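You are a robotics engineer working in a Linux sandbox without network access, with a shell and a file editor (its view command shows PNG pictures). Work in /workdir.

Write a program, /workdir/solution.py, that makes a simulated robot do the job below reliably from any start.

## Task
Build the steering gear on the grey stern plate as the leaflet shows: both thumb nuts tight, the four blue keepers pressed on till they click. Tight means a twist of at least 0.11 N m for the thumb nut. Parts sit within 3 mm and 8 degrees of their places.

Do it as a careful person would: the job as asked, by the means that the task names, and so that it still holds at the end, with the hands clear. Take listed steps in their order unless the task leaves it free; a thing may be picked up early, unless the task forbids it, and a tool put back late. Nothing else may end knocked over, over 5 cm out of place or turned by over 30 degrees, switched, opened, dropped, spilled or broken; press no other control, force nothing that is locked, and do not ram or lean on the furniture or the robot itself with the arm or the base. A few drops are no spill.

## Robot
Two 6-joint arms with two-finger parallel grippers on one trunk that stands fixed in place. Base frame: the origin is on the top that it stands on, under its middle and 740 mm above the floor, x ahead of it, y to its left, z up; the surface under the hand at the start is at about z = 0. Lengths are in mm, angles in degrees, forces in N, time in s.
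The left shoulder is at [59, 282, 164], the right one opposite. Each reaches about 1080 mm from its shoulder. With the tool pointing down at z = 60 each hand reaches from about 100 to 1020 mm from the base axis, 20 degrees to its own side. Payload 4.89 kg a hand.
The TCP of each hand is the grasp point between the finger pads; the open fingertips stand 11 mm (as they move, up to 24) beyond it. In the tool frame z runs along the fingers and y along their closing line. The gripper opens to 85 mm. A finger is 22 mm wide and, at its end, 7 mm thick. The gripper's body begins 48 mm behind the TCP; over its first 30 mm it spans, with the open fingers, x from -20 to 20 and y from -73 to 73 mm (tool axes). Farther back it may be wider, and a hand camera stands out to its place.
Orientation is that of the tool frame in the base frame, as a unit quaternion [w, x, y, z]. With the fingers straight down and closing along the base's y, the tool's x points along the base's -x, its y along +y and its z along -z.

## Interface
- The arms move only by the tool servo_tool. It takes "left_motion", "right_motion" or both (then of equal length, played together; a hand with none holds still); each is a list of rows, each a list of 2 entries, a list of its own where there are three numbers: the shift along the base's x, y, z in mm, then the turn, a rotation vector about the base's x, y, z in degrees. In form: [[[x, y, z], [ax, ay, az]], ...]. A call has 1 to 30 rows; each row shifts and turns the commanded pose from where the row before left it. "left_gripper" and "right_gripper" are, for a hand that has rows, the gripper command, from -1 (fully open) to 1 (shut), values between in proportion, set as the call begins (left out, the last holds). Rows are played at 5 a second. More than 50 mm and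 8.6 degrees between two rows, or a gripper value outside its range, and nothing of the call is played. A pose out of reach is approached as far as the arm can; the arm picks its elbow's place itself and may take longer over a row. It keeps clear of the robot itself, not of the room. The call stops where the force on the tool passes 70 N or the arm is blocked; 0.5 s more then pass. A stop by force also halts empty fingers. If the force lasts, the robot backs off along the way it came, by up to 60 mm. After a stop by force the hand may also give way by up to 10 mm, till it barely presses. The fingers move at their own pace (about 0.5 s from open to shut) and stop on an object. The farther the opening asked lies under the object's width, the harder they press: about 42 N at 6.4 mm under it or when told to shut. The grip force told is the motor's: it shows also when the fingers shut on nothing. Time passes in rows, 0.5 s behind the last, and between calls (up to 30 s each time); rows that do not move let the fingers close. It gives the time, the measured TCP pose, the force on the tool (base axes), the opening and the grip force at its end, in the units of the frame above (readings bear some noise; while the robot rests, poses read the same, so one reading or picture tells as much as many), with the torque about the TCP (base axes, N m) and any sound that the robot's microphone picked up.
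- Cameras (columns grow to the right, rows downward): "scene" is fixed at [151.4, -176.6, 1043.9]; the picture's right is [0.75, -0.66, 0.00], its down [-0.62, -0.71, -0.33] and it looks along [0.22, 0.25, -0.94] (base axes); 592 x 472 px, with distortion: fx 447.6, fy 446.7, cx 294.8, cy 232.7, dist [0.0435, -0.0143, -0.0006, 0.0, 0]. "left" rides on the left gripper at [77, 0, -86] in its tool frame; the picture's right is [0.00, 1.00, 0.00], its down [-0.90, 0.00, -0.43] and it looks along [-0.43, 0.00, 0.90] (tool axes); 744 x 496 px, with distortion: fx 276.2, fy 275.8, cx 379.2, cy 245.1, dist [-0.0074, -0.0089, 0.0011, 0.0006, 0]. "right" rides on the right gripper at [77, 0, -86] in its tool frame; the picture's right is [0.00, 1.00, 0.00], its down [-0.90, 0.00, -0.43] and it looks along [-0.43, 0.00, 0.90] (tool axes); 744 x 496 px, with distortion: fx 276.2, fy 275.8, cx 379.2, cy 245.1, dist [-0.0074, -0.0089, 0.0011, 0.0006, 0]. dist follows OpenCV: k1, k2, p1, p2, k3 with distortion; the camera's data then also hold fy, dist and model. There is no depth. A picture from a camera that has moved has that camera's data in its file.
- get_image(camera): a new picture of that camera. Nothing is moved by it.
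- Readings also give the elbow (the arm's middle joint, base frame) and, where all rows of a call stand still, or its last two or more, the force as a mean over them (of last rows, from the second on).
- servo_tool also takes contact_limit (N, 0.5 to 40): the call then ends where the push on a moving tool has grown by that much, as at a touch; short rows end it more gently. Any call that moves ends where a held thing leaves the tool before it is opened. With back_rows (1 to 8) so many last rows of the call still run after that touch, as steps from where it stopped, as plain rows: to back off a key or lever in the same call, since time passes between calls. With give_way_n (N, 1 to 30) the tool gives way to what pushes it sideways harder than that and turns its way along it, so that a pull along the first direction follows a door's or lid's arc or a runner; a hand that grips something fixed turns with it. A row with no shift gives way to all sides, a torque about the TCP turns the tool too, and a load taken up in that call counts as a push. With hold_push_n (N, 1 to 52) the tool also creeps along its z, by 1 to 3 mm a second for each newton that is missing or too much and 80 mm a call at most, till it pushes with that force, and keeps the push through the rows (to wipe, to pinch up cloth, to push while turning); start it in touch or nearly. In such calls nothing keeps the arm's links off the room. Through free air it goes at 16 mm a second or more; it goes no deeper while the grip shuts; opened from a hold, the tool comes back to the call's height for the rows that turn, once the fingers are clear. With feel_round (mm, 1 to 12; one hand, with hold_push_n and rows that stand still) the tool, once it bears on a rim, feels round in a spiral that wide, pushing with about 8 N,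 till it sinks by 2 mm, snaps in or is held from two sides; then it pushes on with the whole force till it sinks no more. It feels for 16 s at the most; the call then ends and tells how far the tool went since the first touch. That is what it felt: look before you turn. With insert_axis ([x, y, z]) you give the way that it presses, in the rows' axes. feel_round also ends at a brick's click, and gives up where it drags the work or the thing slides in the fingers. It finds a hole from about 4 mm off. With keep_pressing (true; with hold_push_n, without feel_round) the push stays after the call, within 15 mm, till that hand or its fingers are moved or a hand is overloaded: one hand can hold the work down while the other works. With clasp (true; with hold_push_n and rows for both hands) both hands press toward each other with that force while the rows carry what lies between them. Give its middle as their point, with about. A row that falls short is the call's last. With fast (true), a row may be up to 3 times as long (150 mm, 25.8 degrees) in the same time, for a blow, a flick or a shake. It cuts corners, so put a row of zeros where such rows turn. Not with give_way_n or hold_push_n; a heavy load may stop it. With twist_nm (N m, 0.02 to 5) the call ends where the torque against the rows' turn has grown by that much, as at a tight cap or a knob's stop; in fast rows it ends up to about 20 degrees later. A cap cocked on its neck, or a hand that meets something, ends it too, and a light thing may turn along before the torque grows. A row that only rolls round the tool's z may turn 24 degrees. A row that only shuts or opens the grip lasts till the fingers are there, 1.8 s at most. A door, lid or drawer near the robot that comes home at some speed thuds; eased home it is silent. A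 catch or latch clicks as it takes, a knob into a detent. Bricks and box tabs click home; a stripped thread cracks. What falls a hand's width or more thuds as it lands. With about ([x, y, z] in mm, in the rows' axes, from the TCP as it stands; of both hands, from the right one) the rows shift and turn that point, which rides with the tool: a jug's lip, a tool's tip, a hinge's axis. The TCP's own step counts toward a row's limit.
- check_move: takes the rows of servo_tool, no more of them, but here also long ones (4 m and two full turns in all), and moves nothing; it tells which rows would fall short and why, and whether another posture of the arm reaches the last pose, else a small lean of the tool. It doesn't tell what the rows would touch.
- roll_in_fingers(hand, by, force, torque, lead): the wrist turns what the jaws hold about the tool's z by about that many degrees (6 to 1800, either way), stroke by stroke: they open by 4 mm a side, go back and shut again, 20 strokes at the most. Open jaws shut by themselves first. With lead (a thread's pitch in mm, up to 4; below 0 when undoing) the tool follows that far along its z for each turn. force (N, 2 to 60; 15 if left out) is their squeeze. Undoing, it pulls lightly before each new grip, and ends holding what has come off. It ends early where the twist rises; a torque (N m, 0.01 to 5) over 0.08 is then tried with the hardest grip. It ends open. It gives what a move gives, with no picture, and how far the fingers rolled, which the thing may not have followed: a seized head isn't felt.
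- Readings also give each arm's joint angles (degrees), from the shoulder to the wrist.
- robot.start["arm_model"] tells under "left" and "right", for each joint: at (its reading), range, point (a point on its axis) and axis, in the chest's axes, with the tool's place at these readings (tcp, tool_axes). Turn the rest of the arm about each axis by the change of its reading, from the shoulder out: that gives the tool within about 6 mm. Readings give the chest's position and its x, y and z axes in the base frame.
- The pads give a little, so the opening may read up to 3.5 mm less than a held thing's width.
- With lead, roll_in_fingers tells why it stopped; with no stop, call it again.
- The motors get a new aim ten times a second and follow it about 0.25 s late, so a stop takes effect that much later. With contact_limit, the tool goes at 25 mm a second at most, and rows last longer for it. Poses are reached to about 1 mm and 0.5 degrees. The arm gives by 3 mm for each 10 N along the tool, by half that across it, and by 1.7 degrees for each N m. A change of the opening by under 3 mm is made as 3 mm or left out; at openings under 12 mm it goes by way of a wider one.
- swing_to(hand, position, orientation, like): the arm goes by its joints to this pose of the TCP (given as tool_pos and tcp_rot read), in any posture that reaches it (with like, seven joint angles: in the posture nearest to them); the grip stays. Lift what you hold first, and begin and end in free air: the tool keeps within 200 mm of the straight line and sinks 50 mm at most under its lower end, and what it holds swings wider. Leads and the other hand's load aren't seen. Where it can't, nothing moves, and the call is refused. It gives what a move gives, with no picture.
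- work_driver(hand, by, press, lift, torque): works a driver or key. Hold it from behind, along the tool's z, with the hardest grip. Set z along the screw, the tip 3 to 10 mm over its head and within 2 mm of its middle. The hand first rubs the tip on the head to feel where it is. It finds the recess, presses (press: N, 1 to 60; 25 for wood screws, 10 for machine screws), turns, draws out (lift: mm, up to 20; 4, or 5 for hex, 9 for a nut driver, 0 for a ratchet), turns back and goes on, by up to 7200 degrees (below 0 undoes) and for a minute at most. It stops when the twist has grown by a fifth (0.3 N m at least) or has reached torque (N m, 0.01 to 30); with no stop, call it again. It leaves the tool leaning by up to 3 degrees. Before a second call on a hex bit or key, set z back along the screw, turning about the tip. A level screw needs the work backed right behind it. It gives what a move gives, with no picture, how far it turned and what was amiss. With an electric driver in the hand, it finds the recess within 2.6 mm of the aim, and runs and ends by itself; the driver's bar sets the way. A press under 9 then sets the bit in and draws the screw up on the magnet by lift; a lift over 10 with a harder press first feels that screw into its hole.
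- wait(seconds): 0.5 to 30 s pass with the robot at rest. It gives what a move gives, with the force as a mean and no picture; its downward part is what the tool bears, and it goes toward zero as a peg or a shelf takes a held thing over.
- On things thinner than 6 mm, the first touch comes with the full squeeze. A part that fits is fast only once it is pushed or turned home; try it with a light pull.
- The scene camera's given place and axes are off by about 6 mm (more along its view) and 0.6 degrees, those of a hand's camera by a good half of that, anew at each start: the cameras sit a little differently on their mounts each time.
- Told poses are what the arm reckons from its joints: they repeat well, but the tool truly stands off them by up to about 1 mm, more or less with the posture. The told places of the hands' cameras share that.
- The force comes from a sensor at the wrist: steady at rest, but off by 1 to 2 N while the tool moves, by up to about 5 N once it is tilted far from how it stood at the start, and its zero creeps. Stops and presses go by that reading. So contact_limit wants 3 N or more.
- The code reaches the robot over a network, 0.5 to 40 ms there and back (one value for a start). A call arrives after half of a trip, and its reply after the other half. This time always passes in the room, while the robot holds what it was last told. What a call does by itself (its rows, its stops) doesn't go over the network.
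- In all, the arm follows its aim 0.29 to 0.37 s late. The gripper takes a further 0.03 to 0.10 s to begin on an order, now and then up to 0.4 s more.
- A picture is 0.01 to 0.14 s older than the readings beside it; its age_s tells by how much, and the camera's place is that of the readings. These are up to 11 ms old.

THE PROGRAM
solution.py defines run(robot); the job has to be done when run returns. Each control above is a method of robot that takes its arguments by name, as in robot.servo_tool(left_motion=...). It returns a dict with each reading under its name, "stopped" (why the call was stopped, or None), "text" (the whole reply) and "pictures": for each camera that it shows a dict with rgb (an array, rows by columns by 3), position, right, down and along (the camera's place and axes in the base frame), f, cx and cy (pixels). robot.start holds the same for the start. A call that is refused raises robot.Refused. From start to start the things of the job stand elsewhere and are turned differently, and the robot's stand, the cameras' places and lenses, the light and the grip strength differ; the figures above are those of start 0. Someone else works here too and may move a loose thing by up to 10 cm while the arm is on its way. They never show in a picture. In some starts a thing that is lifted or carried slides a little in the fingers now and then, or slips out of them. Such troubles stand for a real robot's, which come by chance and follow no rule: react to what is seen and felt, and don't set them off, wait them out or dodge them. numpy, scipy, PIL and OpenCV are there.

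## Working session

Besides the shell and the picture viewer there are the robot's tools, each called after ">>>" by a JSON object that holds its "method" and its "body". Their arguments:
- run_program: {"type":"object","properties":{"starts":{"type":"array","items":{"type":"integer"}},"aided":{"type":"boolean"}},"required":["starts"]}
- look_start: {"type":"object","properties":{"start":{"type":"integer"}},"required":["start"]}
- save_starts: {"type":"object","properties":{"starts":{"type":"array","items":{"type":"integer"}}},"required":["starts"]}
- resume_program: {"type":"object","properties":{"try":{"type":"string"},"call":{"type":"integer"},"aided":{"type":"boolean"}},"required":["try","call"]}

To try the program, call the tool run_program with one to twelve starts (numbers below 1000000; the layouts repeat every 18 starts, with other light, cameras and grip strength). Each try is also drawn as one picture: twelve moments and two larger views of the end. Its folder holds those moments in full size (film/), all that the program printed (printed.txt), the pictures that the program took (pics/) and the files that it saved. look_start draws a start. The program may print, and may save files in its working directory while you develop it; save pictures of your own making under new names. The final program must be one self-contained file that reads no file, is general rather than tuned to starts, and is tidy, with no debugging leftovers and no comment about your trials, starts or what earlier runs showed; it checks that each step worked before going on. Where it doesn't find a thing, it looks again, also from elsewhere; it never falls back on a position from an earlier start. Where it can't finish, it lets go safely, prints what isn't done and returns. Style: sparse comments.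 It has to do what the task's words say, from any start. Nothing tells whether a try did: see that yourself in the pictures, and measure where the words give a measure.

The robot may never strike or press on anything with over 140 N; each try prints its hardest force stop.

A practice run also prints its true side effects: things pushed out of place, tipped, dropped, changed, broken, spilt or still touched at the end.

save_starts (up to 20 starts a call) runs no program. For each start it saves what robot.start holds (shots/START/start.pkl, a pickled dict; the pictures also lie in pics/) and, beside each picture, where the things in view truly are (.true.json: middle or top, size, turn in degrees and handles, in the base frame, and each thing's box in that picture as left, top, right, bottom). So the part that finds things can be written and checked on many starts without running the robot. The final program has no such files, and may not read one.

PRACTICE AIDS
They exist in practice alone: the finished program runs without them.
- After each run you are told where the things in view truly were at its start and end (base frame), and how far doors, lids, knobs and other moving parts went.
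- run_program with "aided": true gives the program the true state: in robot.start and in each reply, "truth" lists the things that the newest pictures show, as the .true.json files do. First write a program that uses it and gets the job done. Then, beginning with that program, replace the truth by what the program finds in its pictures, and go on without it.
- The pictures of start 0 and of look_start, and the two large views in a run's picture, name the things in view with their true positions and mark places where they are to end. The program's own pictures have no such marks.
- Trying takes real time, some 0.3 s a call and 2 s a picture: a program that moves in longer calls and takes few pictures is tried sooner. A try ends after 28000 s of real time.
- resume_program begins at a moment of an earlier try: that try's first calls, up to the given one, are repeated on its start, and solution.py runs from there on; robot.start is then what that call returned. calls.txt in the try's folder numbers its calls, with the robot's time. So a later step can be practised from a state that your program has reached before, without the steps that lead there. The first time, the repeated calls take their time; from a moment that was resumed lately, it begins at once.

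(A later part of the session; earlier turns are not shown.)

```bash
cd /workdir && cat src/d_vision.py src/g_find.py
```

```text
# ---------------------------------------------------------------- pictures and edge fitting

def nudge(step):
    return Pose(step[:3], spin(step[3:]))


def spreads(*values):
    """Information matrix for spreads of three shifts (mm) and three turns (degrees)."""
    values = np.array(values, float)
    values[3:] = np.radians(values[3:])
    return np.diag(values ** -2)


def spreads_in(frame, *values):
    axes = np.kron(np.eye(2), frame)
    return axes @ spreads(*values) @ axes.T


ARM_SCATTER = spreads(0.4, 0.4, 0.4, 0.1, 0.1, 0.1)
MOUNT_SCATTER = spreads(3, 3, 5, 0.4, 0.4, 0.4)


def in_sight(eye, points, bodies, balls):
    """Which points neither the bodies nor the balls hide from the eye."""
    lengths = np.linalg.norm(points - eye, axis=1, keepdims=True)
    rays = (points - eye) / lengths

    def through(centres, radii):
        along = np.clip(rays @ (centres - eye).T, 0, lengths)
        return ((centres - eye) ** 2).sum(1) - 2 * along * (rays @ (centres - eye).T) + along ** 2 < radii ** 2

    seen = ~through(balls[:, :3], balls[:, 3]).any(1)
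    bodies = list(bodies)
    if bodies:
        near = through(np.array([b.middle for b in bodies]), np.array([b.shape.radius + 1 for b in bodies]))
        for body, test in zip(bodies, near.T):
            test = test & seen
            if test.any():
                grow, slack = (0.6, 0.3) if body.name == "gripper" else (-0.1, 0.6)
                seen[test] = ~body.shape.hides(body.pose.local(eye), body.pose.local(points[test]), grow, slack)
    return seen


class Mount:
    """How a hand's camera truly sits, how it shows the plate's grey, and how far its arm's reckoning is off."""

    def __init__(self):
        self.error = np.zeros(6)
        self.bias = np.zeros(3)
        self.grey = np.full(3, 170.0, np.float32)


class View:
    """A picture with its camera; blockers and balls are the robot's own parts that may show in it."""

    def __init__(self, picture, mount, blockers=(), balls=()):
        u, _, vt = np.linalg.svd(np.array([picture["right"], picture["down"], picture["along"]], float).T)
        self.told = Pose(picture["position"], u @ vt)
        self.mount, self.own = mount, np.zeros(6)
        self.blockers, self.balls = list(blockers), np.reshape(balls, (-1, 4))
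        self.focus = np.array([picture["f"], picture.get("fy", picture["f"])], float)
        self.centre = np.array([picture["cx"], picture["cy"]], float)
        self.dist = np.array(picture.get("dist", np.zeros(5)), float)
        self.rgb = np.asarray(picture["rgb"], np.uint8)
        self.size = np.array(self.rgb.shape[1::-1])
        smooth = self.smooth()
        self.noise = max(0.8, float(np.median(np.linalg.norm(smooth[::3, 1:] - smooth[::3, :-1], axis=2))))

    @functools.lru_cache(maxsize=30)
    def smooth(self):
        return cv2.GaussianBlur(self.rgb.astype(np.float32), (0, 0), 0.6)

    @property
    def pose(self):
        return (self.told @ nudge(self.mount.error + self.own)).shifted(self.mount.bias)

    def pixels(self, local):
        depth = np.maximum(local[..., 2], 1.0)
        x, y = local[..., 0] / depth, local[..., 1] / depth
        k1, k2, p1, p2, k3 = self.dist
        r = np.minimum(x * x + y * y, 3.0)
        grow = 1 + r * (k1 + r * (k2 + r * k3))
        bent = np.stack([x * grow + 2 * p1 * x * y + p2 * (r + 2 * x * x),
                         y * grow + p1 * (r + 2 * y * y) + 2 * p2 * x * y], -1)
        return bent * self.focus + self.centre

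    def project(self, points):
        return self.pixels(self.pose.local(points))

    def rays(self, pixels):
        matrix = np.array([[self.focus[0], 0, self.centre[0]], [0, self.focus[1], self.centre[1]], [0, 0, 1]])
        flat = cv2.undistortPoints(np.asarray(pixels, float).reshape(-1, 1, 2), matrix, self.dist)[:, 0]
        return unit(np.c_[flat, np.ones(len(flat))] @ self.pose.R.T)

    def on_level(self, pixels, z):
        rays, eye = self.rays(pixels), self.pose.p
        return eye + rays * ((z - eye[2]) / np.minimum(rays[:, 2:], -1e-3))

    def scale(self, point):
        """Pixels to the millimetre at a point."""
        return self.focus[0] / max(self.pose.local(point)[2], 1.0)

    def shows(self, points, others=(), border=4):
        """Which points lie in the picture, unhidden by the robot and by the other bodies."""
        points = np.reshape(points, (-1, 3))
        pose = self.pose
        local = pose.local(points)
        uv = self.pixels(local)
        seen = (local[:, 2] > 20) & (uv > border).all(1) & (uv < self.size - 1 - border).all(1)
        seen[seen] = in_sight(pose.p, points[seen], itertools.chain(self.blockers, others), self.balls)
        return seen

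    def depths(self, bodies, step=3):
        """For every few pixels: how far off and how high the first known thing is, and which (-1 table, -2 robot)."""
        grid = np.stack(np.meshgrid(*[np.arange(step // 2, n + step // 2, step) for n in self.size]), -1)
        rays, eye = self.rays(grid), self.pose.p
        depth, which = eye[2] / np.maximum(-rays[:, 2], 1e-3), np.full(len(rays), -1)
        for i, body in list(enumerate(bodies)) + [(-2, body) for body in self.blockers]:
            to = body.middle - eye
            along = np.maximum(rays @ to, 0)
            test = np.flatnonzero(to @ to - along ** 2 < (body.shape.radius + 3) ** 2)
            near, far = body.shape.spans(body.pose.local(eye), rays[test] @ body.pose.R, 1.5)
            hit = np.where((near < far) & (far > 0), near, np.inf).min(1)
            first = hit < depth[test]
            depth[test[first]], which[test[first]] = hit[first], i
        for *centre, radius in self.balls:
            to = centre - eye
            hit = (rays @ to > 0) & (to @ to - (rays @ to) ** 2 < (radius + 8) ** 2)
            depth[hit], which[hit] = 0, -2
        return [values.reshape(grid.shape[:2]) for values in (depth, eye[2] + depth * rays[:, 2], which)]

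    def outline(self, body, others=()):
        """A body's visible edge points, their pixels and their normals in the picture."""
        eye = body.pose.local(self.pose.p)
        points, tangents, seen = body.shape.edges(eye)
        seen[seen] = ~body.shape.hides(eye, points[seen])
        points, tangents = body.pose(points[seen]), tangents[seen] @ body.pose.R.T
        seen = self.shows(points, others) & (np.abs((unit(points - self.pose.p) * tangents).sum(1)) < 0.97)
        points, tangents = points[seen], tangents[seen]
        uv = self.project(points)
        along = self.project(points + 0.05 * tangents) - uv
        return points, uv, unit(along[:, ::-1] * (1, -1))

    def edges_near(self, image, uv, normals, reach):
        """Offsets and strengths (0 to 1) of the edges that cross each point's normal."""
        steps = np.arange(-reach - 1, reach + 1.01, 0.5)
        profile = 0
        for side in (-1, 0, 1):
            at = (uv + side * normals[:, ::-1] * (1, -1))[:, None] + steps[:, None] * normals[:, None]
            at = at.astype(np.float32)
            profile = profile + cv2.remap(image, at[..., 0], at[..., 1], cv2.INTER_CUBIC,
                                          borderMode=cv2.BORDER_REPLICATE) / 3
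        slope = np.linalg.norm(profile[:, 2:] - profile[:, :-2], axis=2)
        before, peak, after = slope[:, :-2], slope[:, 1:-1], slope[:, 2:]
        offsets = steps[2:-2] + 0.25 * (before - after) / np.minimum(before - 2 * peak + after, -1e-6)
        strength = np.maximum(peak / self.noise - 1.5, 0)
        is_peak = (peak >= before) & (peak > after)
        return np.where(is_peak, offsets, 0), np.where(is_peak, strength / (strength + 4), 0)


def fit(views, loose, fixed=(), others=(), reach=6.0, mounts=False, cameras=True):
    """Moves bodies, and the cameras a little, till the bodies' edges lie on edges in the pictures.

    loose pairs each body that may move with the information matrix of its present pose. Fixed bodies
    steady the cameras; others only hide things. With mounts, the cameras' mounts are found too.
    """
    bodies = [body for body, _ in loose] + list(fixed)
    starts = [(body.middle, body.pose.R) for body, _ in loose]
    shared = list({id(view.mount): view.mount for view in views}.values()) if mounts else []
    first_view = len(loose) + len(shared)
    prior = linalg.block_diag(*[info for _, info in loose], *[MOUNT_SCATTER] * len(shared),
                              *[ARM_SCATTER * (1 if cameras else 1e4)] * len(views))
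    images = [view.smooth() for view in views]
    for span in np.geomspace(reach, 2.0, max(2, round(1.5 + 1.6 * np.log(reach / 2)))):
        slopes, offsets, strengths = [], [], []
        for (i, view), (j, body) in itertools.product(enumerate(views), enumerate(bodies)):
            points, uv, normals = view.outline(body, [b for b in itertools.chain(bodies, others) if b is not body])
            if len(points) < 3:
                continue
            pose = view.pose
            local = pose.local(points)
            pull = np.c_[normals, -(normals * local[:, :2]).sum(1) / local[:, 2]] * view.focus[0] / local[:, 2:]
            slope = np.zeros((len(points), len(prior) // 6, 6))
            slope[:, first_view + i] = -np.c_[pull, np.cross(local, pull)]
            if mounts:
                slope[:, len(loose) + shared.index(view.mount)] = slope[:, first_view + i]
            if j < len(loose):
                pull = pull @ pose.R.T
                slope[:, j] = np.c_[pull, np.cross(points - body.middle, pull)]
            found = view.edges_near(images[i], uv, normals, span)
            slopes.append(slope.reshape(len(points), -1))
            offsets.append(found[0])
            strengths.append(found[1])
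        if not slopes:
            return
        slope, offsets, strengths = np.vstack(slopes), np.vstack(offsets), np.vstack(strengths) ** 2
        moved = np.concatenate([np.r_[body.middle - p, rotvec(body.pose.R @ R.T)]
                                for (body, _), (p, R) in zip(loose, starts)]
                               + [mount.error for mount in shared] + [view.own * cameras for view in views])
        step = np.zeros(len(prior))
        for width in np.geomspace(span / 2, max(span / 4.5, 0.55), 5):
            near = strengths * np.exp(-0.5 * ((offsets - (slope @ step)[:, None]) / width) ** 2)
            total = near.sum(1) + 1e-9
            weight = total / (total + 0.15) / (0.6 + 0.5 * width ** 2)
            aim = (near * offsets).sum(1) / total
            step = np.linalg.solve(slope.T @ (slope * weight[:, None]) + prior, slope.T @ (weight * aim) - prior @ moved)
        step = step.reshape(-1, 6)
        for (body, _), move in zip(loose, step):
            body.pose = body.pose.turned(spin(move[3:]), body.middle).shifted(move[:3])
        for mount, move in zip(shared, step[len(loose):]):
            mount.error += move
        for view, move in zip(views, step[first_view:]):
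            view.own += move * cameras


def agreement(views, body, others=(), slack=0.8):
    """How well a body's edges show in the pictures (0 to 1), and how many edge points were in view."""
    scores = [np.zeros(0)]
    for view in views:
        _, uv, normals = view.outline(body, [b for b in others if b is not body])
        if len(uv):
            offsets, strengths = view.edges_near(view.smooth(), uv, normals, 2.5)
            scores.append((np.minimum(1, 2 * strengths) * np.exp(-0.5 * (offsets / slack) ** 2)).max(1))
    scores = np.concatenate(scores)
    return (scores.mean() if len(scores) else 0.0), len(scores)



# ---------------------------------------------------------------- finding the fixtures

def greenness(rgb):
    rgb = np.asarray(rgb, np.float32)
    return (rgb[..., 1] - (rgb[..., 0] + rgb[..., 2]) / 2) / (rgb.sum(-1) + 30)


def sample(image, uv):
    uv = np.clip(np.round(uv).astype(int), 0, np.array(image.shape[1::-1]) - 1)
    return image[uv[..., 1], uv[..., 0]]


def mean_map(views, images, points):
    """The mean over the views of what their images hold at points; 0 where none shows them."""
    total, count = np.zeros(len(points)), np.zeros(len(points))
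    for view, image in zip(views, images):
        seen = view.shows(points)
        total += seen * sample(image, view.project(points))
        count += seen
    return total / np.maximum(count, 1)


def guess_plate(views):
    """The plate's pose, from the grey patches that it and its stands make on the green mat."""
    cell, half = 4.0, 68
    grid = np.stack(np.meshgrid(np.arange(-150, 850, cell), np.arange(-650, 650, cell), [8.0], indexing="ij"), -1)[:, :, 0]
    grey = [np.clip((0.08 - greenness(view.smooth())) * 25, -1, 1) for view in views]
    plan = mean_map(views, grey, grid.reshape(-1, 3)).reshape(grid.shape[:2]).astype(np.float32)
    patch = np.stack(np.meshgrid(*[np.arange(-half, half + 1) * cell] * 2, [2.0], indexing="ij"), -1).reshape(-1, 3)
    found = []
    for yaw in range(0, 360, 6):
        local = patch @ rot(Z, yaw)
        apart = np.minimum(*[Body(shape, Pose()).distance(local, 30) for shape in (PLATE, STANDS)])
        pattern = np.select([apart < 0, apart < 28], [1 / np.sum(apart < 0), -1 / np.sum((apart >= 0) & (apart < 28))])
        match = cv2.matchTemplate(plan, pattern.reshape(2 * half + 1, -1).astype(np.float32), cv2.TM_CCORR)
        i, j = np.unravel_index(match.argmax(), match.shape)
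        found.append((match[i, j], Pose(grid[i + half, j + half] * (1, 1, 0), rot(Z, yaw))))
    return max(found, key=lambda pair: pair[0])[1]


def guess_leaflet(views, plate):
    """The leaflet's pose: the sloping white face beyond the plate."""
    face = np.array([(x, y, 0) for x in (6, 40, 100) for y in np.linspace(-203, 203, 15)])
    beside = np.array([(x, y, 0) for x in (6, 40, 100) for y in (-220, 220)] * 3
                      + [(-7, y, 9) for y in np.linspace(-203, 203, 15)])
    white = []
    for view in views:
        level = np.median(sample(view.smooth(), view.project(plate([(-50, y, 12) for y in range(-80, 0, 4)]))))
        white.append(np.clip(2 * view.smooth().min(2) / max(level, 60) - 1, 0, 1))

    def best(xs, ys, yaws):
        poses = [Pose((x, y, LEAFLET_FOOT), rot(Z, yaw) @ rot(Y, -LEAFLET_SLOPE)) for x in xs for y in ys for yaw in yaws]
        shade = mean_map(views, white, np.vstack([pose(np.vstack([face, beside])) for pose in poses])).reshape(len(poses), -1)
        return poses[np.argmax(shade[:, :len(face)].mean(1) - shade[:, len(face):].mean(1))]

    ahead = heading(plate.R[:, 0])
    pose = best(plate.p[0] + np.arange(120, 400, 10), plate.p[1] + np.arange(-300, 300, 15), ahead + np.arange(-12, 13, 4))
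    return best(pose.p[0] + np.arange(-12, 13, 3), pose.p[1] + np.arange(-16, 17, 4), heading(pose.R[:, 0]) + np.arange(-4, 5))


def plate_grey(views, plate):
    points = plate.pose([(x, y, 12.2) for x in range(-70, -15, 10) for y in range(-80, 81, 10)])
    return np.median(np.vstack([sample(view.smooth(), view.project(points))[view.shows(points, [plate])]
                                for view in views]), axis=0).astype(np.float32)


# ---------------------------------------------------------------- finding the parts

VOXEL = 3.0
GREY_KINDS = ("servo", "horn", "nut")
SURE = 0.66


def colour_masks(view, behind):
    """For each kind of part: the pixels that speak for it, and those that say nothing.

    behind names, for every third pixel, the known thing that would show there without the part.
    """
    def showing(*names):
        return np.kron(np.isin(behind, names), np.ones((3, 3), bool))[:view.size[1], :view.size[0]]

    def tint(low, high, least, darkest=0.12):
        return ((hue - low) % 360 < high - low) & (rich > least) & (light > darkest)

    hue, rich, light = cv2.split(cv2.cvtColor(view.smooth() / view.mount.grey, cv2.COLOR_RGB2HSV))
    masks = {"red tiller": tint(-15, 14, 0.45), "green tiller": tint(112, 143, 0.52, 0.08),
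             "drag link": tint(16, 35, 0.45), "tie bar": tint(43, 64, 0.45, 0.6),
             "keeper": tint(208, 245, 0.3, 0.25), "bush": tint(33, 46, 0.45) | tint(33, 108, 0.5) & (light < 0.9)}
    masks = {kind: (mask, showing(kind)) for kind, mask in masks.items()}
    table, grey = showing("table"), rich < 0.23
    paler, darker = np.zeros((2, *table.shape), bool)
    for name in ("plate", "stands"):
        flat = cv2.erode(showing(name).astype(np.float32), np.ones((5, 5)))
        usual = cv2.blur(light * flat, (61, 61)) / (cv2.blur(flat, (61, 61)) + 1e-6)
        paler |= (flat > 0) & (light > 1.2 * usual)
        darker |= (flat > 0) & (light < 0.7 * usual)
    warm = tint(10, 60, 0.045, 0.3) & showing("plate", "stands")
    dark = (light < 0.75) & (grey | tint(190, 260, 0, 0)) | (light < 0.1)
    masks["servo"] = dark & (table | darker), dark
    masks["horn"] = grey & (light > 0.6) & (table | paler | warm), grey & ~table
    masks["nut"] = grey & (table | paler | warm), ~table
    return masks


def clouds(views, known, kinds, low, high):
    """For each kind, the points between two corners that most views show in its colour."""
    axes = [np.arange(a, b, VOXEL, dtype=np.float32) for a, b in zip(low, high)]
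    points = np.stack(np.meshgrid(*axes, indexing="ij"), -1).reshape(-1, 3)
    alive = np.arange(len(points))
    yes, no = np.zeros((2, len(kinds), len(points)), np.float32)
    names = np.array([body.name for body in known] + ["robot", "table"])
    for view in views:
        depth, height, which = view.depths(known)
        behind = names[which]
        for name, level in (("plate", 13.5), ("stands", 5.3)):
            behind[(behind == name) & (np.abs(height - level) > 1)] = "post"
        local = view.pose.local(points[alive]).astype(np.float32)
        uv = np.round(view.pixels(local)).astype(int)
        inside = np.flatnonzero((local[:, 2] > 40) & (uv >= 0).all(1) & (uv < view.size).all(1))
        distance = np.linalg.norm(local[inside], axis=1)
        visible = distance < depth[uv[inside, 1] // 3, uv[inside, 0] // 3] + 1
        at, (u, v) = alive[inside[visible]], uv[inside[visible]].T
        weight = np.minimum(1.0, 330 / distance[visible]) ** 2
        masks = colour_masks(view, behind)
        for k, kind in enumerate(kinds):
            mask, mute = masks[kind]
            mask = mask & ~mute if kind not in GREY_KINDS else cv2.erode(mask.astype(np.uint8), np.ones((3, 3)))
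            hit = cv2.dilate(mask.astype(np.uint8), np.ones((5, 5) if kind in GREY_KINDS else (3, 3)))[v, u] > 0
            yes[k, at] += weight * hit
            no[k, at] += weight * ~hit * np.where(mute[v, u], 0.3, 1)
        alive = alive[(no[:, alive] < 2.5 + yes[:, alive]).any(0)]
    solid = (yes > min(1.6, 0.45 * len(views))) & (no < 0.4 * yes)
    return {kind: points[solid[k]].astype(float) for k, kind in enumerate(kinds)}


def clumps(cloud, known, margin):
    """The cloud's separate clumps outside the known things."""
    for body in known:
        cloud = cloud[body.distance(cloud, 6) > max(margin, 3 * (body.name == "leaflet"))]
    if len(cloud) < 8:
        return []
    cells = tuple(np.round((cloud - cloud.min(0)) / VOXEL).astype(int).T)
    solid = np.zeros(np.max(cells, axis=1) + 1, bool)
    solid[cells] = True
    labels = ndimage.label(solid, np.ones((3, 3, 3)))[0][cells]
    return [cloud[labels == label] for label in np.unique(labels) if np.sum(labels == label) >= 8]


@functools.lru_cache(maxsize=None)
def coloured_core(kind):
    """Points that fill the part, without its pins and stock."""
    shape = SHAPES[kind]
    points = np.stack(np.meshgrid(*[np.arange(a + 0.7, b, 1.5) for a, b in zip(shape.low, shape.high)]), -1).reshape(-1, 3)
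    thick = Shape(shape.boxes, shape.cylinders[shape.cylinders[:, 2] > 4], step=10)
    return points[thick.distance(points) < 0.8]


def long_axis(points):
    return np.linalg.eigh(np.cov(points.T))[1][:, -1]


def guesses(kind, clump, near):
    """The poses that a part may have in a clump of its colour."""
    core = coloured_core(kind)
    if kind in ROUND:
        turns = [between(Z, axis) for axis in [Z, -Z] + [rot(Z, yaw) @ (1, 0, 0.1) for yaw in range(0, 360, 30)]]
    else:
        boxy = kind in ("servo", "horn")
        axis = long_axis(clump * (1, 1, not boxy))
        own = (Y if kind == "servo" else X) if boxy else long_axis(core)
        rolls = range(0, 360, 90) if boxy else (0, 45, 90, 135) if kind in LINKS else range(0, 360, 30)
        level = [rot(Z, heading(sign * axis)) @ between(own, (1, 0, sign * axis[2] / np.hypot(*axis[:2])))
                 if kind != "servo" else rot(Z, heading(sign * axis) - 90) for sign in (1, -1)]
        turns = [rot(axis, roll) @ R for roll in rolls for R in level[:1 if kind in LINKS else 2]]
    poses = []
    frame = rot(Z, heading(long_axis(clump)))
    for R in turns:
        turned = core @ R.T
        spans = [np.percentile(points @ frame, (2, 98), axis=0).mean(0) for points in (clump, turned)]
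        body = Body(SHAPES[kind], Pose(frame @ (spans[0] - spans[1]), R))
        drop = headroom(body, near)
        poses.append(body.pose.shifted(-Z * (drop if abs(drop) < 14 else 0)))
    return poses


def headroom(body, near):
    """How far a body would fall; below zero where it is sunk in."""
    points = body.points
    drops = [points[:, 2].min()]
    for thing in near:
        lifts = np.arange(-15, 6.0)
        free = [thing.distance(points[::3] + Z * lift, 1).min() > -1.5 for lift in lifts]
        if free[-1] and not all(free):
            drops.append(-lifts[np.flatnonzero(np.logical_not(free))[-1]] - 2)
    return min(drops)


def fitness(body, views, near):
    """How well a body shows in the views where it is, and rests on something there (0 to 1)."""
    score, count = agreement(views, body, near, slack=1.0)
    gap = min([body.points[:, 2].min()] + [body.clearance(thing) for thing in near])
    return score * min(1, count / 60) / (1 + 0.12 * max(0, abs(gap) - 2))


def best_views(views, body, others, count):
    """The views that show a body best, from directions that differ."""
    marks = body.points[::max(1, len(body.points) // 25)]
    merit = np.array([view.shows(marks, others).mean() * min(view.scale(body.middle), 2.0) for view in views])
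    sights = unit([view.pose.p - body.middle for view in views])
    chosen = []
    while len(chosen) < count and merit.max() > 0.1:
        chosen.append(views[merit.argmax()])
        merit *= np.clip(np.linalg.norm(sights - sights[merit.argmax()], axis=1) / 0.6, 0, 1)
    return chosen


def refit(body, views, near, reach, cameras=False):
    fit(views, [(body, spreads(4, 4, 4, 10, 10, 10))], others=near, reach=reach, cameras=cameras)
    return body


def settle(bodies, views, near):
    """The best of these guesses once they are fitted to the views, and its fitness."""
    def ranked(bodies):
        return sorted(((body, fitness(body, views, near)) for body in bodies), key=lambda pair: -pair[1])

    leaders = [body for body, _ in ranked(refit(body, views, near, 6) for body in bodies)[:3]]
    best = leaders[0]
    leaders += [Body(best.shape, best.pose.shifted(4 * way), best.name) for way in np.vstack([best.pose.R.T, -best.pose.R.T])]
    return ranked(refit(body, views, near, 4) for body in leaders)[0]


def identify(kind, clump, views, known):
    """The part that fits a clump best, and how surely it is one (0 to 1)."""
    near = [body for body in known if body.distance(clump.mean(0)[None])[0] < 110]
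    bodies = [Body(SHAPES[kind], pose, kind) for pose in guesses(kind, clump, near)]
    views = best_views(views, bodies[0], near, 4)
    if len(views) < 2:
        return bodies[0], 0.0
    body, score = settle(bodies, views, near)
    return body, score * min(1.0, 1.6 * np.mean(body.distance(clump) < 6))


def find_parts(views, known, wanted, low, high):
    """The wanted parts (kind: how many) that show between two corners, each with its sureness."""
    found = []
    cloud = clouds(views, known, list(wanted), low, high)
    for kind in sorted(wanted, key=list(KIT).index):
        size = len(coloured_core(kind)) / 8 * 1.5 + 60
        for _ in range(wanted[kind]):
            things = known + [body for body, _ in found]
            best = None, 0.45
            candidates = clumps(cloud[kind], things, 3.5 if kind in GREY_KINDS else 0)
            for clump in sorted(candidates, key=lambda clump: abs(np.log(len(clump) / size)))[:6]:
                if best[1] < SURE and 0.08 < len(clump) / size < 6:
                    best = max(best, identify(kind, clump, views, things), key=lambda pair: pair[1])
            if best[0]:
                found.append(best)
                cloud[kind] = cloud[kind][best[0].distance(cloud[kind], 8) > 5]
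    return found
```

```bash
cd /workdir && ls runs | tail -5; grep -n "roll" runs/012_start0/log.txt | cut -c1-700; cat dv.py | head -60
```

```text
011_start35
012_start0
013_start0
014_start0
014_start1
210:#299 354s r roll screw<fit_part p[-99.46  -0.59  90.15] F[-0.8 -5.5  3. ] T[ 0.01  0.09 -0.01] g31.6/0.0 the twist at the wrist rose to the torque asked for fingers rolled: 34.0 strokes: 2
276:#371 502s r roll screw<fit_part p[-100.29   81.81   87.82] F[-0.3  0.3 -0.4] T[-0.06 -0.07 -0.02] g31.6/0.0  fingers rolled: 1050.0 strokes: 7
277:#372 562s r roll screw<fit_part p[-100.29   82.01   86.52] F[ 0.   0.4 -0.4] T[-0.08 -0.03 -0.02] g31.6/0.0  fingers rolled: 900.0 strokes: 6
278:#373 595s r roll screw<fit_part p[-100.39   81.61   86.22] F[-0.3  0.2 -0.7] T[-0.05 -0.06 -0.03] g31.6/0.1 the twist at the wrist rose to the torque asked for fingers rolled: 239.0 strokes: 4
# development helpers on top of core
from core import *
import pickle,glob,json,time
np.set_printoptions(precision=2,suppress=True,linewidth=200)
def load(f): return pickle.load(open(f,'rb'))
def mkview(pic,mount,gap=85.3):
    v=View(pic,mount); v.blockers=gripper_at(v.told@CAMERA.inv(),gap)[:2]; return v
def sheet(ims,n,f):
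    ims=list(ims)
    while len(ims)%n: ims.append(np.zeros_like(ims[0]))
    cv2.imwrite(f,np.vstack([np.hstack(ims[i:i+n]) for i in range(0,len(ims),n)]))
def show(view,t,half,bodies=(),size=500,label=None,gam=0.7,others=()):
    u=view.project(np.array(t,float)); h=half*view.scale(np.array(t,float)); s=size/(2*h)
    M=np.array([[s,0,size/2-u[0]*s],[0,s,size/2-u[1]*s]])
    im=cv2.warpAffine(view.rgb[...,::-1],M,(size,size),flags=cv2.INTER_CUBIC)
    im=np.ascontiguousarray((255*(im/255.)**gam).astype(np.uint8))
    for b in bodies:
        _,uv,_=view.outline(b,[o for o in list(bodies)+list(others) if o is not b])
        for q in uv@M[:,:2].T+M[:,2]: cv2.circle(im,tuple(int(round(x*16)) for x in q),14,(255,0,255),-1,cv2.LINE_AA,4)
    if label: cv2.putText(im,label,(5,20),0,0.6,(0,0,255),2)
    return im
def whole(view,bodies=(),k=1,label=None,gam=0.7):
    im=cv2.resize(view.rgb[...,::-1],None,fx=k,fy=k,interpolation=cv2.INTER_CUBIC)
    im=np.ascontiguousarray((255*(im/255.)**gam).astype(np.uint8))
    for b in bodies:
        _,uv,_=view.outline(b,[o for o in bodies if o is not b])
        for q in (uv+0.5)*k-0.5: cv2.circle(im,tuple(int(round(x*16)) for x in q),8,(255,0,255),-1,cv2.LINE_AA,4)
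    if label: cv2.putText(im,label,(5,20),0,0.6,(0,0,255),2)
    return im
def tri(pairs):
    A=np.zeros((3,3));b=np.zeros(3)
    for v,u in pairs:
        d=v.rays([u])[0]; M=np.eye(3)-np.outer(d,d); A+=M; b+=M@v.pose.p
    return np.linalg.solve(A,b)
def unpack(d,mounts):
    m=mounts.setdefault(d['side'],Mount()); m.error[:]=d['error']; m.bias[:]=d['bias']
    R=d['told'][1]
    pic=dict(position=d['told'][0],right=R[:,0],down=R[:,1],along=R[:,2],f=d['focus'][0],fy=d['focus'][1],cx=d['centre'][0],cy=d['centre'][1],dist=d['dist'],rgb=d['jpg'])
    (p,R,g),(p2,R2,g2)=d['hands']
    v=View(pic,m,gripper_at(Pose(p,R),g)[:2]+gripper_at(Pose(p2,R2),g2),d['balls']); v.own=d['own'].copy(); v.side=d['side']; return v
SURV={int(f.split('start')[1].split('/')[0])%18:f for f in sorted(glob.glob('/workdir/runs/0[01][019]_start*/survey.pkl'))}
def survey(L):
    d=load(SURV[L]); M={}
    out={k:[unpack(x,M) for x in d[k]] for k in ('over','cal','sweep')}
    out['plate']=P=Pose(*d['plate']); lf=Body(LEAFLET_FACE,Pose(d['leaflet'][0]*(1,1,0)+(0,0,5),rot(Z,heading(d['leaflet'][1][:,0]))@rot(Y,-LEAFLET_SLOPE)))
    fit(out['over']+out['sweep'],[(lf,spreads(8,8,0.5,0.1,0.1,2))],reach=14,cameras=False); out['leaflet']=lf.pose
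    out['fixtures']=[Body(PLATE,P,'plate'),Body(STANDS,P,'stands'),Body(RACK,P,'rack'),Body(LEAFLET,out['leaflet'],'leaflet'),Body(Shape([(-70,45,-45,45,100,215)],[(0,0,53,0,100),(60,420,92,0,60),(60,-420,92,0,60)],step=20),Pose(),'trunk')]
    for side,m in M.items(): m.grey=plate_grey([v for v in out['cal'] if v.side==side],out['fixtures'][0])
    return out
NAMES={'steering servo':'servo','rudder bush':'bush','servo horn':'horn','thumb nut':'nut','link keeper':'keeper','red tiller':'red tiller','green tiller':'green tiller','tie bar':'tie bar','drag link':'drag link'}
def truth(L):
    seen={}
    for f in glob.glob(f'/workdir/shots/{L}/pics/*.true.json'):
        for t in json.load(open(f))['things']:
            if t['name'] in NAMES: seen[(t['name'],tuple(t['centre']))]=dict(t,kind=NAMES[t['name']])
    return list(seen.values())
ALLSH=dict(SHAPES,plate=PLATE,stands=STANDS,rack=RACK,leaflet=LEAFLET,trunk=TRUNK)
def rec(run,name,when='after'):
    d=load(f'/workdir/runs/{run}/{name}.pkl'); M={}
    vs=[unpack(x,M) for x in d['views']]
```

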